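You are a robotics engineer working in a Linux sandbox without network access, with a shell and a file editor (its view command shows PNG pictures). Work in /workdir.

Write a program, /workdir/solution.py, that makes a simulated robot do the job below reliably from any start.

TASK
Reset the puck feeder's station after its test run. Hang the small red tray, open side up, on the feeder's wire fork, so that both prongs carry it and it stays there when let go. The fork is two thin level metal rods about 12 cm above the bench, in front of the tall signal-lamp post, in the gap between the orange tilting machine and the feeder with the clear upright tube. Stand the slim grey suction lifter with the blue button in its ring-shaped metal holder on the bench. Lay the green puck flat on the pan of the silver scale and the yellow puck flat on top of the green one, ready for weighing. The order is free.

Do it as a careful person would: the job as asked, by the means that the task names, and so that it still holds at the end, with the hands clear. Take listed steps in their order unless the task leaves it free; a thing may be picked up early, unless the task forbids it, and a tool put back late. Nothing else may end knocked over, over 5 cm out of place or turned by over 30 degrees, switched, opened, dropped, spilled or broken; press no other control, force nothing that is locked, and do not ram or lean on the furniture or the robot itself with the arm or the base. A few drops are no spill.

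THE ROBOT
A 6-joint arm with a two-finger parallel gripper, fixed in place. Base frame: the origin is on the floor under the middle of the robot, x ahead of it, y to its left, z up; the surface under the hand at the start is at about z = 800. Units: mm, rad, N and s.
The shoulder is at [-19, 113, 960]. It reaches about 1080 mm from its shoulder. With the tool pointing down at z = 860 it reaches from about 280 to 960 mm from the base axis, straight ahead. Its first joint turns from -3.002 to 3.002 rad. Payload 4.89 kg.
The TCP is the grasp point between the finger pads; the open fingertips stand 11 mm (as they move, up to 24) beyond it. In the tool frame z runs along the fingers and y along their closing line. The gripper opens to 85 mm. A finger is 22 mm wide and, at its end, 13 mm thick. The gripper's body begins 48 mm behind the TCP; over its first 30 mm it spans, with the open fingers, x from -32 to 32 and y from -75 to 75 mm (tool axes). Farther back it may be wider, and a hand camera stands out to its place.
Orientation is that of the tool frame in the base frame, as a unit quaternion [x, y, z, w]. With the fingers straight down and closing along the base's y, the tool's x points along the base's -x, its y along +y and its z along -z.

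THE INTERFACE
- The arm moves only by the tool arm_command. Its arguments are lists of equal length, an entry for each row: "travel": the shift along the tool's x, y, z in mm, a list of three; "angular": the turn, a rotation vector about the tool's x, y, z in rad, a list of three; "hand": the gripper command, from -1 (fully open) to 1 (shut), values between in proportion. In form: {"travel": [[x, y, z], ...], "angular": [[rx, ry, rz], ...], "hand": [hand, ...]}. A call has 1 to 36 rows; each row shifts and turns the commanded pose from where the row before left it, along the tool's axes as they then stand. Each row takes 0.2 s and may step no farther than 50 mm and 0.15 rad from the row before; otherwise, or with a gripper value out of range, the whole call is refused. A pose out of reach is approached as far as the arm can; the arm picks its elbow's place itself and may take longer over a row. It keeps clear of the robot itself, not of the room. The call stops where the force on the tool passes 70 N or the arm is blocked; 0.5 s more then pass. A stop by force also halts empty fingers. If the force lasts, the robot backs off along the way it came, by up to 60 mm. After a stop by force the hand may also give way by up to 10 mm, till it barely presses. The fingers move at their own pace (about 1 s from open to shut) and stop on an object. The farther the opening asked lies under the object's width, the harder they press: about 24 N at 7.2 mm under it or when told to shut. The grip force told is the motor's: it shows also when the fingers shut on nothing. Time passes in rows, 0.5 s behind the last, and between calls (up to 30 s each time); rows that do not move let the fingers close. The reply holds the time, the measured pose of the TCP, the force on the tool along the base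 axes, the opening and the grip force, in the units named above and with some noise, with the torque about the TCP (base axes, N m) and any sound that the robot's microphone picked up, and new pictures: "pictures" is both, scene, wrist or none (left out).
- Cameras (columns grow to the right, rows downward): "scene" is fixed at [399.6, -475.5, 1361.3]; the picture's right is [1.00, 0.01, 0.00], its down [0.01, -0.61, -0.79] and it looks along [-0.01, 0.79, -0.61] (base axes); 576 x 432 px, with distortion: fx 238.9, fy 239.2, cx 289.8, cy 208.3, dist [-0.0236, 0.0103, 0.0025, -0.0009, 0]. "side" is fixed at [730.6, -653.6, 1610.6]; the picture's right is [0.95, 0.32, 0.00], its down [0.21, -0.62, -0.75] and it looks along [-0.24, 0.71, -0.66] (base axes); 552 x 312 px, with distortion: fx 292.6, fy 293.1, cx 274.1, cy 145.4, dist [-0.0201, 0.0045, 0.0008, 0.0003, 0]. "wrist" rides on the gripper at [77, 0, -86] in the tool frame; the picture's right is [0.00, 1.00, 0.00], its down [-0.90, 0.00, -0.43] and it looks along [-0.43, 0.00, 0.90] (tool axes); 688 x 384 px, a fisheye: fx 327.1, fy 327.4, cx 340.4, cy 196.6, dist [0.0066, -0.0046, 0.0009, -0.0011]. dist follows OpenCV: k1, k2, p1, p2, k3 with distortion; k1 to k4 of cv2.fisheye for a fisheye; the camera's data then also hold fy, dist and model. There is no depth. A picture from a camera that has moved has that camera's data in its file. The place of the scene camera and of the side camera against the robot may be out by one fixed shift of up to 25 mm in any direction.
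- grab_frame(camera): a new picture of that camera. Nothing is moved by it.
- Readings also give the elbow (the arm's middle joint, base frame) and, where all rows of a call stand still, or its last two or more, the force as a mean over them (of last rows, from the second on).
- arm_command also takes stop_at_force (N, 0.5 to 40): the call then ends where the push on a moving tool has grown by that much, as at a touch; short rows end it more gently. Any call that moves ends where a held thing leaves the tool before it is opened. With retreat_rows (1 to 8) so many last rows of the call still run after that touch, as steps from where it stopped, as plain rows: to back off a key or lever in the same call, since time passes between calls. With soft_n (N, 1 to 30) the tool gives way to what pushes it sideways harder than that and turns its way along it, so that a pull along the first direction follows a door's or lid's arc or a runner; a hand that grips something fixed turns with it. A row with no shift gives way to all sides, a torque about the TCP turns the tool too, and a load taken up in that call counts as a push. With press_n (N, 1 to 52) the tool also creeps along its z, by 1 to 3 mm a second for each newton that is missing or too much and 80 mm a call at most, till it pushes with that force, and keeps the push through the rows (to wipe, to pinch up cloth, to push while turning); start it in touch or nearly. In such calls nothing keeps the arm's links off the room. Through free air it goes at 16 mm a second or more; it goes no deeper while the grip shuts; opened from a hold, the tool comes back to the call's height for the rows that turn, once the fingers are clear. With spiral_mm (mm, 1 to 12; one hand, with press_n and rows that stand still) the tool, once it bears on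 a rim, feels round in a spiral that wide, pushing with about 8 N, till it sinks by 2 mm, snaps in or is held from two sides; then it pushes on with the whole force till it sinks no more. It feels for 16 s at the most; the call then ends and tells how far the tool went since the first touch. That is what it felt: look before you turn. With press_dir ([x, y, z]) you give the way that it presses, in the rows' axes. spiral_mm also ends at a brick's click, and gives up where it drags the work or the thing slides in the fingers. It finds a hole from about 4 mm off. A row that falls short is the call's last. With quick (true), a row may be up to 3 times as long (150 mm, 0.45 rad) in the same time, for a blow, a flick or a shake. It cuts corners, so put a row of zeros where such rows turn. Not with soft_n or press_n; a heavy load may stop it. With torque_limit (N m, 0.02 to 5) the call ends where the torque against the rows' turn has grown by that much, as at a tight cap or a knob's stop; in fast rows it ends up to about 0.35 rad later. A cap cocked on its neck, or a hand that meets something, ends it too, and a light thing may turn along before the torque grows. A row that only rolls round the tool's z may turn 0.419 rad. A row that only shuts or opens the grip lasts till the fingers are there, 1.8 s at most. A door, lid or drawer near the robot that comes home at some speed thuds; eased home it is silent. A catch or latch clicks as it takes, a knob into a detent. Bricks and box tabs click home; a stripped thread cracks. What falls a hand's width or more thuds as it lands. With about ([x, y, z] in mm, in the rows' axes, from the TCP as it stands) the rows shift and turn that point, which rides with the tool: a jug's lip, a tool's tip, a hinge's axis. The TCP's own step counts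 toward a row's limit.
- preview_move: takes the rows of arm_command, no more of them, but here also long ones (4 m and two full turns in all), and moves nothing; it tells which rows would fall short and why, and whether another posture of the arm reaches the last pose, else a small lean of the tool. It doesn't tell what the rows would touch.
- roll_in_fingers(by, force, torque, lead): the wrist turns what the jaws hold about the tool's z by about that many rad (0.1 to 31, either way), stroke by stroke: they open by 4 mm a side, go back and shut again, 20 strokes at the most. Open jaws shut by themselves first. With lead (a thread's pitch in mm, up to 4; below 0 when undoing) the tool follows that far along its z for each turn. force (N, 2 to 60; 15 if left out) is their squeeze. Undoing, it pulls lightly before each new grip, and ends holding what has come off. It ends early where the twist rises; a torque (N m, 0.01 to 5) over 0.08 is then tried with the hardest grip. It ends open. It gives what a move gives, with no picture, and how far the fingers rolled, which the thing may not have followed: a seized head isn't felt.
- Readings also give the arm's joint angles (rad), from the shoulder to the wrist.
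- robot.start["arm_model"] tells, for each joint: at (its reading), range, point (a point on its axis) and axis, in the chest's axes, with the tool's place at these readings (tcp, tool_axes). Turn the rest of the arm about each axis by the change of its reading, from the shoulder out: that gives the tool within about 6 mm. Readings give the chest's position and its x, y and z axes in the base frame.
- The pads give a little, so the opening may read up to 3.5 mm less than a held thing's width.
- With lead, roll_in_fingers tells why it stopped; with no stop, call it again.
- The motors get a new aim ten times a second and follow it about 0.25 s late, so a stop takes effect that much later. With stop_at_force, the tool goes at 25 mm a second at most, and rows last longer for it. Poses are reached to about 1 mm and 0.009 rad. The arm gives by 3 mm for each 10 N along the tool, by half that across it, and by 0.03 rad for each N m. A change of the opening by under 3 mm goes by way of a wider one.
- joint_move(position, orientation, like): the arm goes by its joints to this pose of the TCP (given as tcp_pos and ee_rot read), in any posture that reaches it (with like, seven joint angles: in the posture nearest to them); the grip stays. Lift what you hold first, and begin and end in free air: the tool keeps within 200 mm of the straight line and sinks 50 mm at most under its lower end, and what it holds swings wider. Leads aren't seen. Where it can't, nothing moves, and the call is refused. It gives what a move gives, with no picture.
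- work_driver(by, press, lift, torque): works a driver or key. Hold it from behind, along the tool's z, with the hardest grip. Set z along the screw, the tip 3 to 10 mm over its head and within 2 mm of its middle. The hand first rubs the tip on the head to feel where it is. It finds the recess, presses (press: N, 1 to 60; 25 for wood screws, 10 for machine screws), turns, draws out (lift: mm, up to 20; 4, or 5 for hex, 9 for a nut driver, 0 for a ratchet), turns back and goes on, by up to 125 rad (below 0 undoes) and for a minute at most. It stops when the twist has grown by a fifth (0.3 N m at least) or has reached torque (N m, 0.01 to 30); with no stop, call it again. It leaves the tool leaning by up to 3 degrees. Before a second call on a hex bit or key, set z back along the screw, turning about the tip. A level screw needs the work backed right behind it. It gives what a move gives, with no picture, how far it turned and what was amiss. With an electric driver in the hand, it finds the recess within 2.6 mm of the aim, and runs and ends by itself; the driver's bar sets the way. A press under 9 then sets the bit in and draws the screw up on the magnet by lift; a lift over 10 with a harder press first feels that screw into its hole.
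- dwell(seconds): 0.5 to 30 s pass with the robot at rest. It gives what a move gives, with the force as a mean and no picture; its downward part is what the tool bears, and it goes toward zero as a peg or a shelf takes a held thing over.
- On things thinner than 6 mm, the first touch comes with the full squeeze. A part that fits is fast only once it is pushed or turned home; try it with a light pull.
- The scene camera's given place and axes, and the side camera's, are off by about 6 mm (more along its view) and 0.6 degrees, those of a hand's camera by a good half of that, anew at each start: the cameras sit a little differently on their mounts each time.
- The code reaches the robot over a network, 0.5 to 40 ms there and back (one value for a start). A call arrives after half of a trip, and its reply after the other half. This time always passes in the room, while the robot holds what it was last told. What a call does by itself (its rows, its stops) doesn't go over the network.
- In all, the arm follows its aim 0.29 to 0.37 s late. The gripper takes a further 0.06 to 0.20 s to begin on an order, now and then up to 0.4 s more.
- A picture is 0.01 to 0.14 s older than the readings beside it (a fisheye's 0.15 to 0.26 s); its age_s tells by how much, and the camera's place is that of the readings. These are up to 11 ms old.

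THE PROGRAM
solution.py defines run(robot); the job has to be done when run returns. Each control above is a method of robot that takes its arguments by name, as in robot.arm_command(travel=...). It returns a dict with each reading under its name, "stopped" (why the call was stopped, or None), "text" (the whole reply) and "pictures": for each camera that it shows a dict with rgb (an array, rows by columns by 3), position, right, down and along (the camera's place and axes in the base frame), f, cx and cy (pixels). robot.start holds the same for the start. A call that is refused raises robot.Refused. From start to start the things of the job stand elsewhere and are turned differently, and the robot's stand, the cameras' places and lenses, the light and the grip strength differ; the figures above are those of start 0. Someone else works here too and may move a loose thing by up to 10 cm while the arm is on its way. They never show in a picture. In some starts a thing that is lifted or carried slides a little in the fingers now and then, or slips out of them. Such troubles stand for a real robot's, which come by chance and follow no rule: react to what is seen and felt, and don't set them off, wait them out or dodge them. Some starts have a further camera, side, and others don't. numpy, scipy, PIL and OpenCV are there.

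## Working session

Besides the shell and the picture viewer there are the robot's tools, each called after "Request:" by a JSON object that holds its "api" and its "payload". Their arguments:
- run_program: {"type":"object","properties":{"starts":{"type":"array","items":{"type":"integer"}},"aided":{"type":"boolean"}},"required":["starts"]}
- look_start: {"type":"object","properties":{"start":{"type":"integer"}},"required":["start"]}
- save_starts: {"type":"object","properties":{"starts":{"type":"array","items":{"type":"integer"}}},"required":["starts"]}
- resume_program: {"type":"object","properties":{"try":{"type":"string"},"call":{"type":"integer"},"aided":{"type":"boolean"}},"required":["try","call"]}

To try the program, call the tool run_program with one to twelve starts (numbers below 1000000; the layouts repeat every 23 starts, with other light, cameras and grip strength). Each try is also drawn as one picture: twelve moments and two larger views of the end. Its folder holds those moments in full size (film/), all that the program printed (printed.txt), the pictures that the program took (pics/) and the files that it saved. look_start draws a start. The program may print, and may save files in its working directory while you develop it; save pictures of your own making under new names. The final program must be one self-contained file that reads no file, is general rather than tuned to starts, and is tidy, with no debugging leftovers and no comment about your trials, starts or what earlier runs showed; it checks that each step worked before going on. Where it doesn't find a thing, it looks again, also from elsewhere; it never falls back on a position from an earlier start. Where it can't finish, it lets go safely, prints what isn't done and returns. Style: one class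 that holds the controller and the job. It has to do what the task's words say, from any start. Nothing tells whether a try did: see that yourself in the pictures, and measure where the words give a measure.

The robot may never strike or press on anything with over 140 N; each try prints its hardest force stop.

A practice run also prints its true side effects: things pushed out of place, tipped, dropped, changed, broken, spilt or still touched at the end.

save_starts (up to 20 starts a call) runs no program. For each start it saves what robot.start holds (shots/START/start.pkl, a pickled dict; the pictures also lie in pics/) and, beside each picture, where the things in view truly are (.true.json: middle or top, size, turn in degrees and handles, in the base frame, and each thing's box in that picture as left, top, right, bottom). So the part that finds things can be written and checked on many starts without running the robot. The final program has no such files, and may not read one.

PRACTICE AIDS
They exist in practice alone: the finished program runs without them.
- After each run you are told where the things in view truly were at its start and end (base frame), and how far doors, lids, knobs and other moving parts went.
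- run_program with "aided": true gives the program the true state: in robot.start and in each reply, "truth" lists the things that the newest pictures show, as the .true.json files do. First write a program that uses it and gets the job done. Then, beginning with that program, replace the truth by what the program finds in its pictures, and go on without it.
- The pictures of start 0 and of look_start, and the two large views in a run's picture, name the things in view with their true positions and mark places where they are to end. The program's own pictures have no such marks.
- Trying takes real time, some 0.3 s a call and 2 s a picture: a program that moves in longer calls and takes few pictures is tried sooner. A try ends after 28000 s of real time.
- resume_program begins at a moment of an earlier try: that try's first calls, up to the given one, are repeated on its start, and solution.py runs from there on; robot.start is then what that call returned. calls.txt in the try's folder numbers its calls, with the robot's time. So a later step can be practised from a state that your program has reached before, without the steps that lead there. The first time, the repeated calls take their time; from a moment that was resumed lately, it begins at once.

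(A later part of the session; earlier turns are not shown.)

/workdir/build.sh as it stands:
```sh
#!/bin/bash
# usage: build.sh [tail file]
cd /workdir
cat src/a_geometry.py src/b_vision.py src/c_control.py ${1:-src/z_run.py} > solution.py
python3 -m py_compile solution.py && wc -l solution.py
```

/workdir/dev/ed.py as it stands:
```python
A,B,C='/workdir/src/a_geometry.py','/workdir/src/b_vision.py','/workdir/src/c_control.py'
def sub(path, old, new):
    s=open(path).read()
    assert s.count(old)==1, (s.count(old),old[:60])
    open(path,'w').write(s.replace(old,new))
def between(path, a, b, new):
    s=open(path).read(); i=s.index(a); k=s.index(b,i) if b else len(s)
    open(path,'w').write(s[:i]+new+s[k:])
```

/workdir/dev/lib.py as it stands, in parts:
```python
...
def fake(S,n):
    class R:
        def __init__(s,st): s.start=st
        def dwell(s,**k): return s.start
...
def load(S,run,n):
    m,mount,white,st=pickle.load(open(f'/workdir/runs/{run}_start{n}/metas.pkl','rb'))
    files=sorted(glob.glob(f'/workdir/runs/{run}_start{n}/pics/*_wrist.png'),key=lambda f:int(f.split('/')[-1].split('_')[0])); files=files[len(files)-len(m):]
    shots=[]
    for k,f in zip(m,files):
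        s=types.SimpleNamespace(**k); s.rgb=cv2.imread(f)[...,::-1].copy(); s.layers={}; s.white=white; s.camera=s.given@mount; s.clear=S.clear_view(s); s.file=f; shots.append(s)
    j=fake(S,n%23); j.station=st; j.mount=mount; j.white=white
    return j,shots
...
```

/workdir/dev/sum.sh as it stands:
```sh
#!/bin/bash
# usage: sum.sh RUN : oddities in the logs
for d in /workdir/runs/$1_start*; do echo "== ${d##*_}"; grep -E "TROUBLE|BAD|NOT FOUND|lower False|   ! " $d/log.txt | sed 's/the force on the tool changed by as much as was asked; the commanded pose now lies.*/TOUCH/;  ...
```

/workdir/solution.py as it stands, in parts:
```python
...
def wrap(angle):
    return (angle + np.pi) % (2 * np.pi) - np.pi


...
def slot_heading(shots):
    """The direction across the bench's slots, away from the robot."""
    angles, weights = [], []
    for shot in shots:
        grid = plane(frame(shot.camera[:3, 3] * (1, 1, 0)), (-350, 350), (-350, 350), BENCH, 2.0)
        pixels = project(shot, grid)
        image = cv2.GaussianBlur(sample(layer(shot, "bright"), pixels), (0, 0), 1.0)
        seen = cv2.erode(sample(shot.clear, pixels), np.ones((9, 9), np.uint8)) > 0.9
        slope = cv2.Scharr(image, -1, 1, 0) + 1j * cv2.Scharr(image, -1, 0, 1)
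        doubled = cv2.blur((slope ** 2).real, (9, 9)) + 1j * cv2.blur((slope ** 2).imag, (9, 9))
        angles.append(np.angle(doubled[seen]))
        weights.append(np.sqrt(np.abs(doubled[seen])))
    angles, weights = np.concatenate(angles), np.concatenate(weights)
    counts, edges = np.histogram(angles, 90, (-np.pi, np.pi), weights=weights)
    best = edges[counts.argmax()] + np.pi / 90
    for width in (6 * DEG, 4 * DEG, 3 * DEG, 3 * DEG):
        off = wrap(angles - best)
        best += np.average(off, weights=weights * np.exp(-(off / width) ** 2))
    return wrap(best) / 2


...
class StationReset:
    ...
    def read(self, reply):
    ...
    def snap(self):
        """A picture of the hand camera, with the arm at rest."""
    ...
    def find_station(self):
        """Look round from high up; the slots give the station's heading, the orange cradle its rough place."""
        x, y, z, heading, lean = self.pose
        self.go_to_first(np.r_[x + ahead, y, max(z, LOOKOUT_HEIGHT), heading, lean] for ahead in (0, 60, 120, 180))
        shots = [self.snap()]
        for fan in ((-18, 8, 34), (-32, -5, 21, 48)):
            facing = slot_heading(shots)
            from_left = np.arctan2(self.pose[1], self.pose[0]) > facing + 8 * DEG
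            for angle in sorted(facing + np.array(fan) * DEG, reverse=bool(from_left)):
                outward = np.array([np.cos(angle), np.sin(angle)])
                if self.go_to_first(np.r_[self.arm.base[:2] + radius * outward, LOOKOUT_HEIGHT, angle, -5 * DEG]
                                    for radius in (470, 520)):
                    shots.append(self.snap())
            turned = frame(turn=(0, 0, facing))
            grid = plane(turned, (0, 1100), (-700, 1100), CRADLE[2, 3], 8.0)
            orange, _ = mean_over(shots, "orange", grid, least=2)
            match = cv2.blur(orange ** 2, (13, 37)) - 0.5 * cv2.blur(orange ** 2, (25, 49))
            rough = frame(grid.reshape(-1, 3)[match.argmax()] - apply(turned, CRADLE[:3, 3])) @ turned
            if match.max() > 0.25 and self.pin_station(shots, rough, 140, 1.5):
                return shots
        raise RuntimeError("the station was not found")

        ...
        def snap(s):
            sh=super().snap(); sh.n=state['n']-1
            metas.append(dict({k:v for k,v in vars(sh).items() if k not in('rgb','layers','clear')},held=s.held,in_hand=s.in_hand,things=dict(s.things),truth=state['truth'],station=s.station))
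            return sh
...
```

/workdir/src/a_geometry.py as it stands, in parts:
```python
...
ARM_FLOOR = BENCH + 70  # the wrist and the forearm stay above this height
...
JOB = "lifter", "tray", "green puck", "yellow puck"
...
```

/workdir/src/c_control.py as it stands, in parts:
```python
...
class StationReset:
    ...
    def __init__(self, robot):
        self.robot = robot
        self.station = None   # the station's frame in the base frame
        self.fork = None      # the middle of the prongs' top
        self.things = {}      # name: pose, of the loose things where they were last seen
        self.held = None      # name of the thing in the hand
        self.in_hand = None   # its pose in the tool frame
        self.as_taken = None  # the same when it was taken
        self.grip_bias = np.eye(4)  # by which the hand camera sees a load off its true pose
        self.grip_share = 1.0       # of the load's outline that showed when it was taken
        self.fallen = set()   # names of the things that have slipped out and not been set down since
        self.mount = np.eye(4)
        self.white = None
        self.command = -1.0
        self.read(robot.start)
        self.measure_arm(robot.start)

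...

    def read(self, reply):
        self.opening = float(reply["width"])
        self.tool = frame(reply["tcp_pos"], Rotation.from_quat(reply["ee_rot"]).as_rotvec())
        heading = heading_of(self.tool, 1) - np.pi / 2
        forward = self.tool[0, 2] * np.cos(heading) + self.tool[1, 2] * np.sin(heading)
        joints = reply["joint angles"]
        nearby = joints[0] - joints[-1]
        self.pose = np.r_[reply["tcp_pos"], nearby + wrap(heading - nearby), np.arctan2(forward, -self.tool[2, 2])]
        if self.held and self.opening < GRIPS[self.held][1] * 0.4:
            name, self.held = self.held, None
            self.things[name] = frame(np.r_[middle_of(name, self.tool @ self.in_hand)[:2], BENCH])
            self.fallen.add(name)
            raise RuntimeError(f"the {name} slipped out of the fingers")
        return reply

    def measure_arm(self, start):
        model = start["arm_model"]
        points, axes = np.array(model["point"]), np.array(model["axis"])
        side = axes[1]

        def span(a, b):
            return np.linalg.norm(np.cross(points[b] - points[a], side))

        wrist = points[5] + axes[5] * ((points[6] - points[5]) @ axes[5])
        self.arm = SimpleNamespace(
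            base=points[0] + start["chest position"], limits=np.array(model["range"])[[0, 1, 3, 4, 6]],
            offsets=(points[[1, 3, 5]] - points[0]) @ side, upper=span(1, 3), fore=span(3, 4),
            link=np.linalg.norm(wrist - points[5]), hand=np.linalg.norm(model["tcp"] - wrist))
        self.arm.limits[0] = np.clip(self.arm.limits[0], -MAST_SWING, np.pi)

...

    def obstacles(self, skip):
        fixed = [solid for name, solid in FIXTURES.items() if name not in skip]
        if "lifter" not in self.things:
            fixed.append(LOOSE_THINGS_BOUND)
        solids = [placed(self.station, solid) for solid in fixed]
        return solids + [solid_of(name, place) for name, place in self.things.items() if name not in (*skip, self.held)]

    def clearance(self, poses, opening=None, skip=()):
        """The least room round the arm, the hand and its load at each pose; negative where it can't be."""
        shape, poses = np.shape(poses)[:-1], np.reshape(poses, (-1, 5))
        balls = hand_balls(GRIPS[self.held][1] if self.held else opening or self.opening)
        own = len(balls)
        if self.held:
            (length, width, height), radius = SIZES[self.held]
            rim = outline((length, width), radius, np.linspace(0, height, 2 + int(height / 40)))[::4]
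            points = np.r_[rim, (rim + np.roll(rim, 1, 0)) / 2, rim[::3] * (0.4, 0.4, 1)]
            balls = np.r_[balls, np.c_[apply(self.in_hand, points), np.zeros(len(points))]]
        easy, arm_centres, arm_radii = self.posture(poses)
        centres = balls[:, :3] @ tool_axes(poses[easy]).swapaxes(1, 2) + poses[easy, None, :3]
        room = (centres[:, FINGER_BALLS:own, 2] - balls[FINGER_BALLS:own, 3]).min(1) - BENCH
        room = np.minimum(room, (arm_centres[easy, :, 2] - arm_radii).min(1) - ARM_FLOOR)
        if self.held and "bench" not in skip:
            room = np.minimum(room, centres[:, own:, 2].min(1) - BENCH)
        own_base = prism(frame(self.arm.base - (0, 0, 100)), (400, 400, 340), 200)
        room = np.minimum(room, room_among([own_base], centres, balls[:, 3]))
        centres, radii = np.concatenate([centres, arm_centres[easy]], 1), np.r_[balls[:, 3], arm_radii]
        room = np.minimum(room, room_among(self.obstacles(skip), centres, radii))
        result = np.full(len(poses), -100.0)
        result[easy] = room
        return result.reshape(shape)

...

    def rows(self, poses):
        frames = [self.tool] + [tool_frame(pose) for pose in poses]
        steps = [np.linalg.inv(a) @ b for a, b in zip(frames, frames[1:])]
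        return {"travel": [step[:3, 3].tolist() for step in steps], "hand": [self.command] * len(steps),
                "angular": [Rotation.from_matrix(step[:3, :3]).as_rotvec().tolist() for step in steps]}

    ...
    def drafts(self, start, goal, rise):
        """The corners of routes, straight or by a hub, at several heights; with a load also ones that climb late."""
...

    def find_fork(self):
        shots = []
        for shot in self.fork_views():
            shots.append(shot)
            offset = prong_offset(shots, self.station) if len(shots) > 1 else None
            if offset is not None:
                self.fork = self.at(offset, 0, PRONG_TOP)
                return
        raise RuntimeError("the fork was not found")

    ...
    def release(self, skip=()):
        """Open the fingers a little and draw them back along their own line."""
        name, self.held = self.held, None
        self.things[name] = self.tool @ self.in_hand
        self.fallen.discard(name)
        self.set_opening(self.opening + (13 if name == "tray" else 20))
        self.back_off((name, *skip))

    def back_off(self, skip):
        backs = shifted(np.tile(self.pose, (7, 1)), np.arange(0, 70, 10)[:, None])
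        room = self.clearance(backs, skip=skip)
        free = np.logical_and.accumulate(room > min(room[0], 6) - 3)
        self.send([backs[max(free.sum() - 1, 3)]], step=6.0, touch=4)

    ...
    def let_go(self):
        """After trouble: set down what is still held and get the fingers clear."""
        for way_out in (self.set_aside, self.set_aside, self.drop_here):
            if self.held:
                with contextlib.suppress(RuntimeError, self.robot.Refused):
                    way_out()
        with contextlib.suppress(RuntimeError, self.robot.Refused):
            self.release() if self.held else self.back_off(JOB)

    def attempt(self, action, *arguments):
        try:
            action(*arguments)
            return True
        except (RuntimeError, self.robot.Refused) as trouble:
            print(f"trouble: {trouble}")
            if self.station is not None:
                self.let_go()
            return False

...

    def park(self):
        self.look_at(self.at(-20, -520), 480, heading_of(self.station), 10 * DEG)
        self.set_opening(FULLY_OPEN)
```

Request:
{"api": "run_program", "payload": {"starts": [147,148,149,150,151,152,153,154,155,156,157,158]}}

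```text
start 147: the program ran to its end; ended at 293 s after 253 calls; force stops 0; side effects: none; picture: runs/036_start147/film.png
truly, at the start (base frame, mm): catch tray middle [674.0, 164.0, 817.0], turned -30.0 degrees; tray fork under the feeder outlet top [661.0, 555.0, 925.0], turned 0.0 degrees; suction lifter middle [892.0, -69.0, 864.0], turned -136.0 degrees; lifter holder top [785.0, -220.0, 842.0], turned 0.0 degrees; puck middle [792.0, 202.0, 810.0], turned 120.0 degrees; bench scale pan top [395.0, -88.0, 818.0], turned 0.0 degrees; puck middle [788.0, 307.0, 810.0], turned 7.0 degrees; orange cradle middle [524.0, 419.0, 1057.0], turned to 41.0 degrees (shut -45.0, open 45.0); square block middle [570.0, -96.0, 814.0], turned 11.0 degrees; square block middle [630.0, -96.0, 814.0], turned -3.0 degrees; square block middle [690.0, -96.0, 814.0], turned 6.0 degrees
truly, at the end (base frame, mm): catch tray middle [659.0, 550.0, 942.0], turned 4.0 degrees; tray fork under the feeder outlet top [661.0, 555.0, 925.0], turned 0.0 degrees; suction lifter middle [785.0, -221.0, 872.0], turned -136.0 degrees; lifter holder top [785.0, -220.0, 842.0], turned 0.0 degrees; puck middle [395.0, -88.0, 828.0], turned 120.0 degrees; bench scale pan top [395.0, -88.0, 818.0], turned 0.0 degrees; puck middle [393.0, -86.0, 848.0], turned 8.0 degrees; lifter button middle [785.0, -221.0, 939.0], slid to -0.0 (shut 0.0, open 2.0); square block middle [630.0, -96.0, 814.0], turned -3.0 degrees; square block middle [570.0, -96.0, 814.0], turned 11.0 degrees; square block middle [690.0, -96.0, 814.0], turned 6.0 degrees; block tray middle [630.0, -126.0, 808.0], turned -1.0 degrees; square block middle [630.0, -158.0, 814.0], turned -8.0 degrees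; square block middle [570.0, -158.0, 814.0], turned 5.0 degrees; orange cradle middle [524.0, 419.0, 1057.0], turned to 41.0 degrees (shut -45.0, open 45.0); square block middle [690.0, -158.0, 814.0], turned 2.0 degrees
truly, parts that move: orange cradle turns from -45 (shut) to 45 (open) degrees: 41 at the start, 41 to 41 on the way, 41 at the end; bench scale tare button slides from 0 (shut) to 2 (open) mm: -0 at the start, -0 to -0 on the way, -0 at the end; lifter button slides from 0 (shut) to 2 (open) mm: -0 at the start, -0 to -0 on the way, -0 at the end; pendant feed key slides from 0 (shut) to 2 (open) mm: -0 at the start, -0 to -0 on the way, -0 at the end; scan key slides from 0 (shut) to 2 (open) mm: -0 at the start, -0 to -0 on the way, -0 at the end; clear key slides from 0 (shut) to 2 (open) mm: -0 at the start, -0 to -0 on the way, -0 at the end; mode switch turns from -35 (shut) to 35 (open) degrees: 35 at the start, 35 to 35 on the way, 35 at the end; pusher slides from 0 (shut) to 78 (open) mm: 0 at the start, 0 to 0 on the way, 0 at the end
done

start 148: the program ran to its end; ended at 334 s after 285 calls; force stops 0; side effects: none; picture: runs/036_start148/film.png
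truly, at the start (base frame, mm): catch tray middle [481.0, 57.0, 817.0], turned -55.0 degrees; tray fork under the feeder outlet top [611.0, 505.0, 925.0], turned 0.0 degrees; suction lifter middle [859.0, 53.0, 864.0], turned 15.0 degrees; lifter holder top [735.0, -270.0, 842.0], turned 0.0 degrees; puck middle [664.0, 15.0, 810.0], turned -87.0 degrees; bench scale pan top [345.0, -141.0, 818.0], turned 0.0 degrees; puck middle [815.0, 170.0, 810.0], turned 29.0 degrees; orange cradle middle [474.0, 369.0, 1057.0], turned to 41.0 degrees (shut -45.0, open 45.0)
truly, at the end (base frame, mm): catch tray middle [611.0, 498.0, 942.0], turned 2.0 degrees; tray fork under the feeder outlet top [611.0, 505.0, 925.0], turned 0.0 degrees; suction lifter middle [733.0, -270.0, 872.0], turned 25.0 degrees; lifter holder top [735.0, -270.0, 842.0], turned 0.0 degrees; puck middle [344.0, -143.0, 828.0], turned -87.0 degrees; bench scale pan top [345.0, -141.0, 818.0], turned 0.0 degrees; puck middle [344.0, -144.0, 848.0], turned 29.0 degrees; lifter button middle [733.0, -270.0, 939.0], slid to -0.0 (shut 0.0, open 2.0); square block middle [580.0, -149.0, 814.0], turned -3.0 degrees; square block middle [520.0, -149.0, 814.0], turned 11.0 degrees; square block middle [640.0, -149.0, 814.0], turned 6.0 degrees; orange cradle middle [474.0, 369.0, 1057.0], turned to 41.0 degrees (shut -45.0, open 45.0); block tray middle [580.0, -179.0, 808.0], turned -1.0 degrees; square block middle [580.0, -211.0, 814.0], turned -8.0 degrees; square block middle [520.0, -211.0, 814.0], turned 5.0 degrees; square block middle [640.0, -211.0, 814.0], turned 2.0 degrees
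truly, parts that move: orange cradle turns from -45 (shut) to 45 (open) degrees: 41 at the start, 41 to 41 on the way, 41 at the end; bench scale tare button slides from 0 (shut) to 2 (open) mm: -0 at the start, -0 to -0 on the way, -0 at the end; lifter button slides from 0 (shut) to 2 (open) mm: -0 at the start, -0 to -0 on the way, -0 at the end; pendant feed key slides from 0 (shut) to 2 (open) mm: -0 at the start, -0 to -0 on the way, -0 at the end; scan key slides from 0 (shut) to 2 (open) mm: -0 at the start, -0 to -0 on the way, -0 at the end; mode switch turns from -35 (shut) to 35 (open) degrees: 35 at the start, 35 to 35 on the way, 35 at the end; clear key slides from 0 (shut) to 2 (open) mm: -0 at the start, -0 to -0 on the way, -0 at the end; pusher slides from 0 (shut) to 78 (open) mm: 0 at the start, 0 to 0 on the way, 0 at the end
trouble: the tray slipped out of the fingers
done

start 149: the program ran to its end; ended at 298 s after 254 calls; force stops 0; side effects: none; picture: runs/036_start149/film.png
truly, at the start (base frame, mm): catch tray middle [485.0, -93.0, 817.0], turned 6.0 degrees; tray fork under the feeder outlet top [611.0, 405.0, 925.0], turned 0.0 degrees; suction lifter middle [669.0, -143.0, 864.0], turned -120.0 degrees; lifter holder top [735.0, -370.0, 842.0], turned 0.0 degrees; puck middle [748.0, -125.0, 810.0], turned -41.0 degrees; bench scale pan top [345.0, -377.0, 818.0], turned 0.0 degrees; puck middle [832.0, -22.0, 810.0], turned -156.0 degrees; orange cradle middle [474.0, 269.0, 1057.0], turned to 41.0 degrees (shut -45.0, open 45.0); lifter button middle [669.0, -143.0, 931.0], slid to -0.0 (shut 0.0, open 2.0); box middle [930.0, 123.0, 1016.0], turned 1.0 degrees; box middle [932.0, 125.0, 996.0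], turned 1.0 degrees; pusher middle [797.0, 405.0, 1055.0], slid to 0.0 (shut 0.0, open 78.0); box middle [962.0, 123.0, 1016.0], turned 0.0 degrees; box middle [963.0, 125.0, 996.0], turned 1.0 degrees
truly, at the end (base frame, mm): catch tray middle [610.0, 402.0, 942.0], turned 4.0 degrees; tray fork under the feeder outlet top [611.0, 405.0, 925.0], turned 0.0 degrees; suction lifter middle [732.0, -369.0, 872.0], turned -122.0 degrees; lifter holder top [735.0, -370.0, 842.0], turned 0.0 degrees; puck middle [344.0, -377.0, 828.0], turned -40.0 degrees; bench scale pan top [345.0, -377.0, 818.0], turned 0.0 degrees; puck middle [344.0, -376.0, 848.0], turned -156.0 degrees; lifter button middle [732.0, -369.0, 939.0], slid to -0.0 (shut 0.0, open 2.0); orange cradle middle [474.0, 269.0, 1057.0], turned to 41.0 degrees (shut -45.0, open 45.0); box middle [966.0, -80.0, 996.0], turned 1.0 degrees
truly, parts that move: orange cradle turns from -45 (shut) to 45 (open) degrees: 41 at the start, 41 to 41 on the way, 41 at the end; lifter button slides from 0 (shut) to 2 (open) mm: -0 at the start, -0 to -0 on the way, -0 at the end; pusher slides from 0 (shut) to 78 (open) mm: 0 at the start, 0 to 0 on the way, 0 at the end; pendant feed key slides from 0 (shut) to 2 (open) mm: -0 at the start, -0 to -0 on the way, -0 at the end; scan key slides from 0 (shut) to 2 (open) mm: -0 at the start, -0 to -0 on the way, -0 at the end; mode switch turns from -35 (shut) to 35 (open) degrees: 35 at the start, 35 to 35 on the way, 35 at the end; clear key slides from 0 (shut) to 2 (open) mm: -0 at the start, -0 to -0 on the way, -0 at the end; bench scale tare button slides from 0 (shut) to 2 (open) mm: -0 at the start, -0 to -0 on the way, -0 at the end
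done

start 150: the program ran to its end; ended at 301 s after 256 calls; force stops 0; side effects: none; picture: runs/036_start150/film.png
truly, at the start (base frame, mm): catch tray middle [302.0, 585.0, 817.0], turned 95.0 degrees; tray fork under the feeder outlet top [4.0, 860.0, 925.0], turned 45.0 degrees; suction lifter middle [474.0, 478.0, 864.0], turned -63.0 degrees; lifter holder top [640.0, 400.0, 842.0], turned 45.0 degrees; puck middle [432.0, 528.0, 810.0], turned -150.0 degrees; bench scale pan top [359.0, 129.0, 818.0], turned 45.0 degrees; puck middle [598.0, 562.0, 810.0], turned 4.0 degrees; orange cradle middle [3.0, 667.0, 1057.0], turned to 41.0 degrees (shut -45.0, open 45.0)
truly, at the end (base frame, mm): catch tray middle [6.0, 859.0, 942.0], turned 47.0 degrees; tray fork under the feeder outlet top [4.0, 860.0, 925.0], turned 45.0 degrees; suction lifter middle [641.0, 400.0, 872.0], turned -63.0 degrees; lifter holder top [640.0, 400.0, 842.0], turned 45.0 degrees; puck middle [362.0, 130.0, 828.0], turned -150.0 degrees; bench scale pan top [359.0, 129.0, 818.0], turned 45.0 degrees; puck middle [362.0, 128.0, 848.0], turned 4.0 degrees; lifter button middle [641.0, 400.0, 939.0], slid to -0.0 (shut 0.0, open 2.0); orange cradle middle [3.0, 667.0, 1057.0], turned to 41.0 degrees (shut -45.0, open 45.0); box middle [598.0, 768.0, 996.0], turned 46.0 degrees; square block middle [530.0, 290.0, 814.0], turned 42.0 degrees; square block middle [488.0, 247.0, 814.0], turned 56.0 degrees; square block middle [573.0, 332.0, 814.0], turned 51.0 degrees
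truly, parts that move: orange cradle turns from -45 (shut) to 45 (open) degrees: 41 at the start, 41 to 41 on the way, 41 at the end; lifter button slides from 0 (shut) to 2 (open) mm: -0 at the start, -0 to -0 on the way, -0 at the end; pendant feed key slides from 0 (shut) to 2 (open) mm: -0 at the start, -0 to -0 on the way, -0 at the end; scan key slides from 0 (shut) to 2 (open) mm: -0 at the start, -0 to -0 on the way, -0 at the end; mode switch turns from -35 (shut) to 35 (open) degrees: 35 at the start, 35 to 35 on the way, 35 at the end; clear key slides from 0 (shut) to 2 (open) mm: -0 at the start, -0 to -0 on the way, -0 at the end; bench scale tare button slides from 0 (shut) to 2 (open) mm: -0 at the start, -0 to -0 on the way, -0 at the end; pusher slides from 0 (shut) to 78 (open) mm: 0 at the start, 0 to 0 on the way, 0 at the end
done

start 151: the program ran to its end; ended at 341 s after 277 calls; force stops 0; side effects: none; picture: runs/036_start151/film.png
truly, at the start (base frame, mm): catch tray middle [456.0, -193.0, 817.0], turned -121.0 degrees; tray fork under the feeder outlet top [931.0, -145.0, 925.0], turned -45.0 degrees; suction lifter middle [659.0, -673.0, 864.0], turned 159.0 degrees; lifter holder top [471.0, -781.0, 842.0], turned -45.0 degrees; puck middle [784.0, -554.0, 810.0], turned 118.0 degrees; bench scale pan top [330.0, -370.0, 818.0], turned -45.0 degrees; puck middle [691.0, -580.0, 810.0], turned 49.0 degrees; bench scale tare button middle [295.0, -483.0, 819.0], slid to -0.0 (shut 0.0, open 2.0)
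truly, at the end (base frame, mm): catch tray middle [930.0, -151.0, 942.0], turned -43.0 degrees; tray fork under the feeder outlet top [931.0, -145.0, 925.0], turned -45.0 degrees; suction lifter middle [469.0, -783.0, 872.0], turned 159.0 degrees; lifter holder top [471.0, -781.0, 842.0], turned -45.0 degrees; puck middle [328.0, -370.0, 828.0], turned 118.0 degrees; bench scale pan top [330.0, -370.0, 818.0], turned -45.0 degrees; puck middle [328.0, -370.0, 848.0], turned 50.0 degrees; square block middle [490.0, -542.0, 814.0], turned -48.0 degrees; square block middle [448.0, -500.0, 814.0], turned -34.0 degrees; square block middle [533.0, -585.0, 814.0], turned -39.0 degrees; lifter button middle [469.0, -783.0, 939.0], slid to -0.0 (shut 0.0, open 2.0); square block middle [446.0, -586.0, 814.0], turned -53.0 degrees; block tray middle [469.0, -563.0, 808.0], turned -46.0 degrees; square block middle [404.0, -544.0, 814.0], turned -40.0 degrees; square block middle [489.0, -628.0, 814.0], turned -43.0 degrees; orange cradle middle [738.0, -145.0, 1057.0], turned to 41.0 degrees (shut -45.0, open 45.0)
truly, parts that move: bench scale tare button slides from 0 (shut) to 2 (open) mm: -0 at the start, -0 to -0 on the way, -0 at the end; orange cradle turns from -45 (shut) to 45 (open) degrees: 41 at the start, 41 to 41 on the way, 41 at the end; lifter button slides from 0 (shut) to 2 (open) mm: -0 at the start, -0 to -0 on the way, -0 at the end; pendant feed key slides from 0 (shut) to 2 (open) mm: -0 at the start, -0 to -0 on the way, -0 at the end; scan key slides from 0 (shut) to 2 (open) mm: -0 at the start, -0 to -0 on the way, -0 at the end; clear key slides from 0 (shut) to 2 (open) mm: -0 at the start, -0 to -0 on the way, -0 at the end; mode switch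 turns from -35 (shut) to 35 (open) degrees: 35 at the start, 35 to 35 on the way, 35 at the end; pusher slides from 0 (shut) to 78 (open) mm: 0 at the start, 0 to 0 on the way, 0 at the end
done

start 152: the program ran to its end; ended at 348 s after 284 calls; force stops 0; side effects: none; picture: runs/036_start152/film.png
truly, at the start (base frame, mm): catch tray middle [566.0, -430.0, 817.0], turned -119.0 degrees; tray fork under the feeder outlet top [860.0, -75.0, 925.0], turned -45.0 degrees; suction lifter middle [543.0, -644.0, 864.0], turned 163.0 degrees; lifter holder top [400.0, -710.0, 842.0], turned -45.0 degrees; puck middle [795.0, -331.0, 810.0], turned -120.0 degrees; bench scale pan top [268.0, -291.0, 818.0], turned -45.0 degrees; puck middle [813.0, -447.0, 810.0], turned 25.0 degrees; orange cradle middle [667.0, -74.0, 1057.0], turned to 41.0 degrees (shut -45.0, open 45.0)
truly, at the end (base frame, mm): catch tray middle [859.0, -78.0, 942.0], turned -42.0 degrees; tray fork under the feeder outlet top [860.0, -75.0, 925.0], turned -45.0 degrees; suction lifter middle [400.0, -711.0, 872.0], turned 163.0 degrees; lifter holder top [400.0, -710.0, 842.0], turned -45.0 degrees; puck middle [268.0, -290.0, 828.0], turned -120.0 degrees; bench scale pan top [268.0, -291.0, 818.0], turned -45.0 degrees; puck middle [266.0, -289.0, 848.0], turned 70.0 degrees; square block middle [429.0, -462.0, 814.0], turned -48.0 degrees; square block middle [386.0, -420.0, 814.0], turned -34.0 degrees; square block middle [471.0, -505.0, 814.0], turned -39.0 degrees; square block middle [385.0, -506.0, 814.0], turned -53.0 degrees; block tray middle [407.0, -483.0, 808.0], turned -46.0 degrees; lifter button middle [400.0, -711.0, 939.0], slid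 to -0.0 (shut 0.0, open 2.0); square block middle [342.0, -464.0, 814.0], turned -40.0 degrees; square block middle [427.0, -549.0, 814.0], turned -43.0 degrees; orange cradle middle [667.0, -74.0, 1057.0], turned to 41.0 degrees (shut -45.0, open 45.0)
truly, parts that move: orange cradle turns from -45 (shut) to 45 (open) degrees: 41 at the start, 41 to 41 on the way, 41 at the end; bench scale tare button slides from 0 (shut) to 2 (open) mm: -0 at the start, -0 to -0 on the way, -0 at the end; lifter button slides from 0 (shut) to 2 (open) mm: -0 at the start, -0 to -0 on the way, -0 at the end; pendant feed key slides from 0 (shut) to 2 (open) mm: -0 at the start, -0 to -0 on the way, -0 at the end; scan key slides from 0 (shut) to 2 (open) mm: -0 at the start, -0 to -0 on the way, -0 at the end; clear key slides from 0 (shut) to 2 (open) mm: -0 at the start, -0 to -0 on the way, -0 at the end; mode switch turns from -35 (shut) to 35 (open) degrees: 35 at the start, 35 to 35 on the way, 35 at the end; pusher slides from 0 (shut) to 78 (open) mm: 0 at the start, 0 to 0 on the way, 0 at the end
done

start 153: the program ran to its end; ended at 363 s after 312 calls; force stops 0; side effects: none; picture: runs/036_start153/film.png
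truly, at the start (base frame, mm): catch tray middle [605.0, 155.0, 817.0], turned 88.0 degrees; tray fork under the feeder outlet top [611.0, 655.0, 925.0], turned 0.0 degrees; suction lifter middle [827.0, 24.0, 864.0], turned -114.0 degrees; lifter holder top [735.0, -120.0, 842.0], turned 0.0 degrees; puck middle [848.0, 172.0, 810.0], turned 19.0 degrees; bench scale pan top [345.0, -62.0, 818.0], turned 0.0 degrees; puck middle [779.0, 259.0, 810.0], turned 124.0 degrees; orange cradle middle [474.0, 519.0, 1057.0], turned to 41.0 degrees (shut -45.0, open 45.0)
truly, at the end (base frame, mm): catch tray middle [609.0, 653.0, 942.0], turned -175.0 degrees; tray fork under the feeder outlet top [611.0, 655.0, 925.0], turned 0.0 degrees; suction lifter middle [734.0, -120.0, 872.0], turned -114.0 degrees; lifter holder top [735.0, -120.0, 842.0], turned 0.0 degrees; puck middle [344.0, -61.0, 828.0], turned 84.0 degrees; bench scale pan top [345.0, -62.0, 818.0], turned 0.0 degrees; puck middle [343.0, -61.0, 848.0], turned 142.0 degrees; lifter button middle [734.0, -120.0, 939.0], slid to -0.0 (shut 0.0, open 2.0); orange cradle middle [474.0, 519.0, 1057.0], turned to 41.0 degrees (shut -45.0, open 45.0); square block middle [580.0, -70.0, 814.0], turned -3.0 degrees; square block middle [520.0, -70.0, 814.0], turned 11.0 degrees; square block middle [640.0, -70.0, 814.0], turned 6.0 degrees; box middle [966.0, 170.0, 996.0], turned 1.0 degrees; block tray middle [580.0, -100.0, 808.0], turned -1.0 degrees
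truly, parts that move: orange cradle turns from -45 (shut) to 45 (open) degrees: 41 at the start, 41 to 41 on the way, 41 at the end; lifter button slides from 0 (shut) to 2 (open) mm: -0 at the start, -0 to -0 on the way, -0 at the end; pendant feed key slides from 0 (shut) to 2 (open) mm: -0 at the start, -0 to -0 on the way, -0 at the end; scan key slides from 0 (shut) to 2 (open) mm: -0 at the start, -0 to -0 on the way, -0 at the end; mode switch turns from -35 (shut) to 35 (open) degrees: 35 at the start, 35 to 35 on the way, 35 at the end; clear key slides from 0 (shut) to 2 (open) mm: -0 at the start, -0 to -0 on the way, -0 at the end; bench scale tare button slides from 0 (shut) to 2 (open) mm: -0 at the start, -0 to -0 on the way, -0 at the end; pusher slides from 0 (shut) to 78 (open) mm: 0 at the start, 0 to 0 on the way, 0 at the end
trouble: the green puck slipped out of the fingers
trouble: the yellow puck slipped out of the fingers
done

start 154: the program ran to its end; ended at 285 s after 241 calls; force stops 0; side effects: none; picture: runs/036_start154/film.png
truly, at the start (base frame, mm): catch tray middle [628.0, 82.0, 817.0], turned 29.0 degrees; tray fork under the feeder outlet top [661.0, 555.0, 925.0], turned 0.0 degrees; suction lifter middle [777.0, 162.0, 864.0], turned 6.0 degrees; lifter holder top [785.0, -220.0, 842.0], turned 0.0 degrees; puck middle [903.0, 120.0, 810.0], turned -128.0 degrees; bench scale pan top [357.0, -122.0, 818.0], turned 0.0 degrees; puck middle [824.0, -8.0, 810.0], turned -59.0 degrees; bench scale tare button middle [412.0, -226.0, 819.0], slid to -0.0 (shut 0.0, open 2.0); square block middle [532.0, -130.0, 814.0], turned 11.0 degrees; square block middle [532.0, -192.0, 814.0], turned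 5.0 degrees; bench scale middle [357.0, -140.0, 809.0], turned 0.0 degrees; square block middle [592.0, -130.0, 814.0], turned -3.0 degrees; square block middle [592.0, -192.0, 814.0], turned -8.0 degrees
truly, at the end (base frame, mm): catch tray middle [665.0, 551.0, 942.0], turned 2.0 degrees; tray fork under the feeder outlet top [661.0, 555.0, 925.0], turned 0.0 degrees; suction lifter middle [785.0, -221.0, 872.0], turned 6.0 degrees; lifter holder top [785.0, -220.0, 842.0], turned 0.0 degrees; puck middle [357.0, -122.0, 828.0], turned -98.0 degrees; bench scale pan top [357.0, -122.0, 818.0], turned 0.0 degrees; puck middle [358.0, -120.0, 848.0], turned -74.0 degrees; lifter button middle [785.0, -221.0, 939.0], slid to -0.0 (shut 0.0, open 2.0); square block middle [652.0, -130.0, 814.0], turned 6.0 degrees; square block middle [592.0, -130.0, 814.0], turned -3.0 degrees; square block middle [532.0, -130.0, 814.0], turned 11.0 degrees; orange cradle middle [524.0, 419.0, 1057.0], turned to 41.0 degrees (shut -45.0, open 45.0); block tray middle [592.0, -160.0, 808.0], turned -1.0 degrees; square block middle [652.0, -192.0, 814.0], turned 2.0 degrees; square block middle [592.0, -192.0, 814.0], turned -8.0 degrees; box middle [1016.0, 70.0, 996.0], turned 1.0 degrees
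truly, parts that move: bench scale tare button slides from 0 (shut) to 2 (open) mm: -0 at the start, -0 to -0 on the way, -0 at the end; orange cradle turns from -45 (shut) to 45 (open) degrees: 41 at the start, 41 to 41 on the way, 41 at the end; lifter button slides from 0 (shut) to 2 (open) mm: -0 at the start, -0 to -0 on the way, -0 at the end; pendant feed key slides from 0 (shut) to 2 (open) mm: -0 at the start, -0 to -0 on the way, -0 at the end; scan key slides from 0 (shut) to 2 (open) mm: -0 at the start, -0 to -0 on the way, -0 at the end; mode switch turns from -35 (shut) to 35 (open) degrees: 35 at the start, 35 to 35 on the way, 35 at the end; clear key slides from 0 (shut) to 2 (open) mm: -0 at the start, -0 to -0 on the way, -0 at the end; pusher slides from 0 (shut) to 78 (open) mm: 0 at the start, 0 to 0 on the way, 0 at the end
done

start 155: the program ran to its end; ended at 359 s after 291 calls; force stops 0; side effects: none; picture: runs/036_start155/film.png
truly, at the start (base frame, mm): catch tray middle [236.0, 712.0, 817.0], turned -90.0 degrees; tray fork under the feeder outlet top [4.0, 860.0, 925.0], turned 45.0 degrees; suction lifter middle [390.0, 662.0, 864.0], turned 155.0 degrees; lifter holder top [640.0, 399.0, 842.0], turned 45.0 degrees; puck middle [448.0, 728.0, 810.0], turned 1.0 degrees; bench scale pan top [254.0, 234.0, 818.0], turned 45.0 degrees; puck middle [334.0, 856.0, 810.0], turned -140.0 degrees; orange cradle middle [4.0, 667.0, 1057.0], turned to 41.0 degrees (shut -45.0, open 45.0)
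truly, at the end (base frame, mm): catch tray middle [7.0, 855.0, 942.0], turned -131.0 degrees; tray fork under the feeder outlet top [4.0, 860.0, 925.0], turned 45.0 degrees; suction lifter middle [640.0, 400.0, 872.0], turned 155.0 degrees; lifter holder top [640.0, 399.0, 842.0], turned 45.0 degrees; puck middle [251.0, 233.0, 828.0], turned -44.0 degrees; bench scale pan top [254.0, 234.0, 818.0], turned 45.0 degrees; puck middle [250.0, 235.0, 848.0], turned -141.0 degrees; square block middle [426.0, 394.0, 814.0], turned 42.0 degrees; square block middle [383.0, 352.0, 814.0], turned 56.0 degrees; square block middle [468.0, 437.0, 814.0], turned 51.0 degrees; lifter button middle [640.0, 400.0, 939.0], slid to -0.0 (shut 0.0, open 2.0); block tray middle [447.0, 373.0, 808.0], turned 44.0 degrees; square block middle [470.0, 351.0, 814.0], turned 37.0 degrees; square block middle [427.0, 308.0, 814.0], turned 50.0 degrees; square block middle [512.0, 393.0, 814.0], turned 47.0 degrees; orange cradle middle [4.0, 667.0, 1057.0], turned to 41.0 degrees (shut -45.0, open 45.0)
truly, parts that move: orange cradle turns from -45 (shut) to 45 (open) degrees: 41 at the start, 41 to 41 on the way, 41 at the end; lifter button slides from 0 (shut) to 2 (open) mm: -0 at the start, -0 to -0 on the way, -0 at the end; bench scale tare button slides from 0 (shut) to 2 (open) mm: -0 at the start, -0 to -0 on the way, -0 at the end; pendant feed key slides from 0 (shut) to 2 (open) mm: -0 at the start, -0 to -0 on the way, -0 at the end; scan key slides from 0 (shut) to 2 (open) mm: -0 at the start, -0 to -0 on the way, -0 at the end; mode switch turns from -35 (shut) to 35 (open) degrees: 35 at the start, 35 to 35 on the way, 35 at the end; clear key slides from 0 (shut) to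 2 (open) mm: -0 at the start, -0 to -0 on the way, -0 at the end; pusher slides from 0 (shut) to 78 (open) mm: 0 at the start, 0 to 0 on the way, 0 at the end
done

start 156: the program ran to its end; ended at 276 s after 238 calls; force stops 0; side effects: none; picture: runs/036_start156/film.png
truly, at the start (base frame, mm): catch tray middle [679.0, 110.0, 817.0], turned -8.0 degrees; tray fork under the feeder outlet top [611.0, 605.0, 925.0], turned 0.0 degrees; suction lifter middle [675.0, -80.0, 864.0], turned 170.0 degrees; lifter holder top [735.0, -170.0, 842.0], turned 0.0 degrees; puck middle [845.0, 5.0, 810.0], turned -58.0 degrees; bench scale pan top [345.0, -149.0, 818.0], turned 0.0 degrees; puck middle [674.0, 229.0, 810.0], turned 127.0 degrees; orange cradle middle [474.0, 469.0, 1057.0], turned to 41.0 degrees (shut -45.0, open 45.0)
truly, at the end (base frame, mm): catch tray middle [612.0, 601.0, 942.0], turned 4.0 degrees; tray fork under the feeder outlet top [611.0, 605.0, 925.0], turned 0.0 degrees; suction lifter middle [735.0, -169.0, 872.0], turned 170.0 degrees; lifter holder top [735.0, -170.0, 842.0], turned 0.0 degrees; puck middle [345.0, -149.0, 828.0], turned -58.0 degrees; bench scale pan top [345.0, -149.0, 818.0], turned 0.0 degrees; puck middle [346.0, -149.0, 848.0], turned 127.0 degrees; lifter button middle [735.0, -169.0, 939.0], slid to -0.0 (shut 0.0, open 2.0); orange cradle middle [474.0, 469.0, 1057.0], turned to 41.0 degrees (shut -45.0, open 45.0); box middle [966.0, 120.0, 996.0], turned 1.0 degrees; square block middle [580.0, -157.0, 814.0], turned -3.0 degrees; square block middle [520.0, -157.0, 814.0], turned 11.0 degrees; square block middle [640.0, -157.0, 814.0], turned 6.0 degrees
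truly, parts that move: orange cradle turns from -45 (shut) to 45 (open) degrees: 41 at the start, 41 to 41 on the way, 41 at the end; lifter button slides from 0 (shut) to 2 (open) mm: -0 at the start, -0 to -0 on the way, -0 at the end; pendant feed key slides from 0 (shut) to 2 (open) mm: -0 at the start, -0 to -0 on the way, -0 at the end; scan key slides from 0 (shut) to 2 (open) mm: -0 at the start, -0 to -0 on the way, -0 at the end; clear key slides from 0 (shut) to 2 (open) mm: -0 at the start, -0 to -0 on the way, -0 at the end; mode switch turns from -35 (shut) to 35 (open) degrees: 35 at the start, 35 to 35 on the way, 35 at the end; bench scale tare button slides from 0 (shut) to 2 (open) mm: -0 at the start, -0 to -0 on the way, -0 at the end; pusher slides from 0 (shut) to 78 (open) mm: 0 at the start, 0 to 0 on the way, 0 at the end
done

start 157: the program ran to its end; ended at 293 s after 247 calls; force stops 0; side effects: none; picture: runs/036_start157/film.png
truly, at the start (base frame, mm): catch tray middle [413.0, 472.0, 817.0], turned -23.0 degrees; tray fork under the feeder outlet top [75.0, 789.0, 925.0], turned 45.0 degrees; suction lifter middle [564.0, 643.0, 864.0], turned -70.0 degrees; lifter holder top [711.0, 329.0, 842.0], turned 45.0 degrees; puck middle [621.0, 580.0, 810.0], turned 154.0 degrees; bench scale pan top [320.0, 168.0, 818.0], turned 45.0 degrees; puck middle [345.0, 664.0, 810.0], turned 110.0 degrees; bench scale tare button middle [432.0, 134.0, 819.0], slid to -0.0 (shut 0.0, open 2.0); square block middle [493.0, 242.0, 814.0], turned 50.0 degrees; square block middle [535.0, 285.0, 814.0], turned 37.0 degrees; square block middle [449.0, 286.0, 814.0], turned 56.0 degrees; block tray middle [513.0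, 307.0, 808.0], turned 44.0 degrees; square block middle [578.0, 327.0, 814.0], turned 47.0 degrees; bench scale middle [332.0, 155.0, 809.0], turned 45.0 degrees; square block middle [492.0, 329.0, 814.0], turned 42.0 degrees; square block middle [534.0, 371.0, 814.0], turned 51.0 degrees
truly, at the end (base frame, mm): catch tray middle [81.0, 787.0, 942.0], turned 47.0 degrees; tray fork under the feeder outlet top [75.0, 789.0, 925.0], turned 45.0 degrees; suction lifter middle [712.0, 329.0, 872.0], turned -70.0 degrees; lifter holder top [711.0, 329.0, 842.0], turned 45.0 degrees; puck middle [319.0, 167.0, 828.0], turned 169.0 degrees; bench scale pan top [320.0, 168.0, 818.0], turned 45.0 degrees; puck middle [318.0, 167.0, 848.0], turned 110.0 degrees; square block middle [492.0, 329.0, 814.0], turned 42.0 degrees; square block middle [449.0, 286.0, 814.0], turned 56.0 degrees; square block middle [534.0, 371.0, 814.0], turned 51.0 degrees; lifter button middle [712.0, 329.0, 939.0], slid to -0.0 (shut 0.0, open 2.0); block tray middle [513.0, 307.0, 808.0], turned 44.0 degrees; square block middle [535.0, 285.0, 814.0], turned 37.0 degrees; square block middle [493.0, 242.0, 814.0], turned 50.0 degrees; square block middle [578.0, 327.0, 814.0], turned 47.0 degrees; orange cradle middle [74.0, 596.0, 1057.0], turned to 41.0 degrees (shut -45.0, open 45.0)
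truly, parts that move: bench scale tare button slides from 0 (shut) to 2 (open) mm: -0 at the start, -0 to -0 on the way, -0 at the end; orange cradle turns from -45 (shut) to 45 (open) degrees: 41 at the start, 41 to 41 on the way, 41 at the end; lifter button slides from 0 (shut) to 2 (open) mm: -0 at the start, -0 to -0 on the way, -0 at the end; pendant feed key slides from 0 (shut) to 2 (open) mm: -0 at the start, -0 to -0 on the way, -0 at the end; scan key slides from 0 (shut) to 2 (open) mm: -0 at the start, -0 to -0 on the way, -0 at the end; mode switch turns from -35 (shut) to 35 (open) degrees: 35 at the start, 35 to 35 on the way, 35 at the end; clear key slides from 0 (shut) to 2 (open) mm: -0 at the start, -0 to -0 on the way, -0 at the end; pusher slides from 0 (shut) to 78 (open) mm: 0 at the start, 0 to 0 on the way, 0 at the end
done

start 158: the program ran to its end; ended at 333 s after 287 calls; force stops 0; side effects: none; picture: runs/036_start158/film.png
truly, at the start (base frame, mm): catch tray middle [627.0, 78.0, 817.0], turned 121.0 degrees; tray fork under the feeder outlet top [661.0, 555.0, 925.0], turned 0.0 degrees; suction lifter middle [763.0, 60.0, 864.0], turned -121.0 degrees; lifter holder top [785.0, -220.0, 842.0], turned 0.0 degrees; puck middle [786.0, 227.0, 810.0], turned 105.0 degrees; bench scale pan top [395.0, -212.0, 818.0], turned 0.0 degrees; puck middle [763.0, -51.0, 810.0], turned -11.0 degrees; orange cradle middle [524.0, 419.0, 1057.0], turned to 41.0 degrees (shut -45.0, open 45.0); lifter button middle [763.0, 60.0, 931.0], slid to -0.0 (shut 0.0, open 2.0)
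truly, at the end (base frame, mm): catch tray middle [661.0, 552.0, 942.0], turned -175.0 degrees; tray fork under the feeder outlet top [661.0, 555.0, 925.0], turned 0.0 degrees; suction lifter middle [784.0, -221.0, 872.0], turned -126.0 degrees; lifter holder top [785.0, -220.0, 842.0], turned 0.0 degrees; puck middle [395.0, -213.0, 828.0], turned 104.0 degrees; bench scale pan top [395.0, -212.0, 818.0], turned 0.0 degrees; puck middle [394.0, -213.0, 848.0], turned -7.0 degrees; lifter button middle [784.0, -221.0, 939.0], slid to -0.0 (shut 0.0, open 2.0); orange cradle middle [524.0, 419.0, 1057.0], turned to 41.0 degrees (shut -45.0, open 45.0); box middle [1016.0, 70.0, 996.0], turned 1.0 degrees; square block middle [630.0, -220.0, 814.0], turned -3.0 degrees; square block middle [570.0, -220.0, 814.0], turned 11.0 degrees; square block middle [690.0, -220.0, 814.0], turned 6.0 degrees
truly, parts that move: orange cradle turns from -45 (shut) to 45 (open) degrees: 41 at the start, 41 to 41 on the way, 41 at the end; lifter button slides from 0 (shut) to 2 (open) mm: -0 at the start, -0 to -0 on the way, -0 at the end; pendant feed key slides from 0 (shut) to 2 (open) mm: -0 at the start, -0 to -0 on the way, -0 at the end; scan key slides from 0 (shut) to 2 (open) mm: -0 at the start, -0 to -0 on the way, -0 at the end; mode switch turns from -35 (shut) to 35 (open) degrees: 35 at the start, 35 to 35 on the way, 35 at the end; clear key slides from 0 (shut) to 2 (open) mm: -0 at the start, -0 to -0 on the way, -0 at the end; bench scale tare button slides from 0 (shut) to 2 (open) mm: -0 at the start, -0 to -0 on the way, -0 at the end; pusher slides from 0 (shut) to 78 (open) mm: 0 at the start, 0 to 0 on the way, 0 at the end
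trouble: the yellow puck slipped out of the fingers
done
```

```bash
cd /workdir && dev/sum.sh 036 | tr '\n' '~' | sed 's/~== /  == /g' | tr '~' '\n' | cut -c1-260; grep -l "lifter slipped" runs/0*/printed.txt | wc -l; grep -h "trouble" runs/0{19,23,25,29,36}_*/printed.txt | sort | uniq -c
```

```text
== start147  == start148
 114  136.6    ! arm_command [680.6, 300.2, 978.3] F [0.0, -0.6, -0.7] w 0.0 heard: thud | stopped in row 24: the held thing left the tool
 114  136.6 TROUBLE the tray slipped out of the fingers [  69.1 -204.4  978.3   89.4   37.7] ['bring', 'deliver', 'travel', 'follow', 'send', 'read']  == start149  == start150  == start151  == start152  == start153
 147  178.0    ! arm_command [810.6, 161.2, 862.2] F [-0.9, 0.4, 2.4] w 0.0 stopped in row 3: the held thing left the tool
 147  178.0 TROUBLE the green puck slipped out of the fingers [ 200.7 -494.5  862.2   32.1   20.2] ['bring', 'deliver', 'travel', 'follow', 'send', 'read']
 216  260.5    ! arm_command [640.5, 170.6, 861.4] F [-0.8, -0.7, 0.7] w 0.0 stopped in row 9: the held thing left the tool
 216  260.5 TROUBLE the yellow puck slipped out of the fingers [  30.6 -485.   861.4   67.3    0.3] ['bring', 'deliver', 'travel', 'follow', 'send', 'read']  == start154  == start155  == start156  == start157  == start158
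 191  232.7    ! arm_command [766.7, -52.7, 861.4] F [0.2, -0.2, 0.3] w 0.0 stopped in row 6: the held thing left the tool
 191  232.7 TROUBLE the yellow puck slipped out of the fingers [ 106.2 -606.7  861.4  -30.1   -0.2] ['bring', 'pick', 'pick', 'send', 'read']
12
      2 trouble: no clear way for the arm
      3 trouble: the arm fell short of its aim
      9 trouble: the fingers missed the green puck
      5 trouble: the fingers missed the tray
      3 trouble: the fingers missed the yellow puck
     16 trouble: the green puck slipped out of the fingers
     15 trouble: the green puck was not found
     15 trouble: the tray didn't stay in view
     13 trouble: the tray slipped out of the fingers
     19 trouble: the yellow puck slipped out of the fingers
```

```bash
cd /workdir && python3 - <<'EOF'
import sys; sys.path.insert(0,'dev')
from ed import *
sub(C,'''        shots = [self.snap()]
        for fan in ((-18, 8, 34), (-32, -5, 21, 48)):
            facing = slot_heading(shots)
''','''        shots = [self.snap()]
        roughly = np.arctan2(y, x) / 2  # the bench lies ahead of the robot and under the hand
        for fan in ((-18, 8, 34), (-32, -5, 21, 48)):
            facing = roughly + wrap(2 * (slot_heading(shots) - roughly)) / 2
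''')
sub(B,'"""The direction across the bench\'s slots, away from the robot."""','"""The direction across the bench\'s slots, up to a half turn."""')
sub(C,'''        """Look round from high up; the slots give the station's heading, the orange cradle its rough place."""
        x, y, z, heading, lean = self.pose
''','''        """Look round from high up; the slots give the station's heading, the orange cradle its rough place.

        The hand first goes straight up, or also forward where the arm would meet the mast on its stand.
        """
        x, y, z, heading, lean = self.pose
''')
EOF
./build.sh; awk 'length>120{print FILENAME": "FNR": "length}' solution.py; python3 -m pyflakes solution.py 2>&1 | head; python3 - <<'EOF'
import ast,re,collections
src=open('/workdir/solution.py').read(); t=ast.parse(src)
names=[n.name for n in ast.walk(t) if isinstance(n,ast.FunctionDef)]+[x.id for n in t.body if isinstance(n,ast.Assign) for tg in n.targets for x in ast.walk(tg) if isinstance(x,ast.Name)]
print('unused:',[n for n in names if len(re.findall(r'\b'+n+r'\b',src))<2])
print('no doc:',[n.name for n in ast.walk(t) if isinstance(n,ast.FunctionDef) and not ast.get_docstring(n)])
print([l.strip() for l in src.split('\n') if 'print(' in l or 'open(' in l or 'truth' in l])
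print([l.strip() for l in src.split('\n') if re.search(r'#.*(start|trial|run|tried)',l)])
EOF
```

```text
1499 solution.py
python3.13: No module named pyflakes
unused: ['__init__']
no doc: ['unit', 'wrap', 'apply', 'heading_of', 'tool_frame', 'distance_to', 'circle', 'middle_of', 'solid_of', 'run', 'misses', 'pose_of', 'misses', 'costs', '__init__', 'read', 'measure_arm', 'obstacles', 'rows', 'set_opening', 'find_fork', 'back_off', 'attempt', 'run', 'park', 'probe', 'span', 'leads_on']
['print(f"trouble: {trouble}")', 'print("not done: " + ", ".join(undone) if undone else "done")']
[]
```

```bash
cd /workdir && python3 - <<'EOF'
import sys; sys.path.insert(0,'dev')
from ed import *
sub(C,'''        self.robot = robot
''','''        self.robot = robot
        self.troubles = RuntimeError, ValueError, LookupError, cv2.error, robot.Refused
''')
s=open(C).read()
s=s.replace("contextlib.suppress(RuntimeError, self.robot.Refused)","contextlib.suppress(*self.troubles)").replace("except (RuntimeError, self.robot.Refused) as trouble","except self.troubles as trouble")
open(C,'w').write(s)
sub(C,'''            self.release() if self.held else self.back_off(JOB)
''','''            if self.held:
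                self.release()
            else:
                self.back_off(JOB)
''')
sub(C,'''    def read(self, reply):
''','''    def read(self, reply):
        """Take in a reply's readings; fingers that have closed on nothing have lost their load."""
''')
sub(C,'''    def measure_arm(self, start):
''','''    def measure_arm(self, start):
        """Take the arm's lengths and joint ranges from its model."""
''')
sub(C,'''    def obstacles(self, skip):
''','''    def obstacles(self, skip):
        """The solids to keep clear of; until the tall lifter is found, it may stand anywhere."""
''')
sub(C,'''    def rows(self, poses):
''','''    def rows(self, poses):
        """The arguments of an arm command that leads through these tool poses."""
''')
sub(C,'''    def find_fork(self):
''','''    def find_fork(self):
        """Look into the gap from several sides till both prongs show."""
''')
sub(C,'''    def back_off(self, skip):
''','''    def back_off(self, skip):
        """Draw the fingers back along their own line, as far as there is room."""
''')
sub(C,'''    def attempt(self, action, *arguments):
''','''    def attempt(self, action, *arguments):
        """Run a step; if it goes wrong, say so, let go safely and return False."""
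''')
sub(C,'''    def park(self):
''','''    def park(self):
        """End with the open hand high above the middle of the bench."""
''')
EOF
sed -i 's/        def __init__(s,st): s.start=st/        class Refused(Exception): pass\n        def __init__(s,st): s.start=st/' dev/lib.py
grep -n "troubles\|Refused" src/c_control.py; python3 -u dev/e12.py 0 17 | cut -c1-200; ./build.sh dev/log.py
```

```text
13:        self.troubles = RuntimeError, ValueError, LookupError, cv2.error, robot.Refused
691:                with contextlib.suppress(*self.troubles):
693:        with contextlib.suppress(*self.troubles):
704:        except self.troubles as trouble:
0 6 done
    li l25 [14cm hi2 nar1 o0] c39 tr-no tr l10 [33cm hi0 nar0 o0] c40 tr l38 [47cm hi20 nar1 o0] c9 gr l0 [74cm hi0 nar13 o0] c40 ye l0 [57cm hi0 nar0 o0] c40 3s
17 6 done
    li l25 [34cm hi2 nar1 o0] c40 tr-no tr l10 [28cm hi0 nar0 o0] c34 tr l38 [42cm hi20 nar0 o0] c9 gr-no gr l20 [29cm hi0 nar15 o0] c18 gr l0 [47cm hi0 nar0 o0] c19 ye l10 [58cm hi0 nar0 o0] c30 4s
1581 solution.py
```

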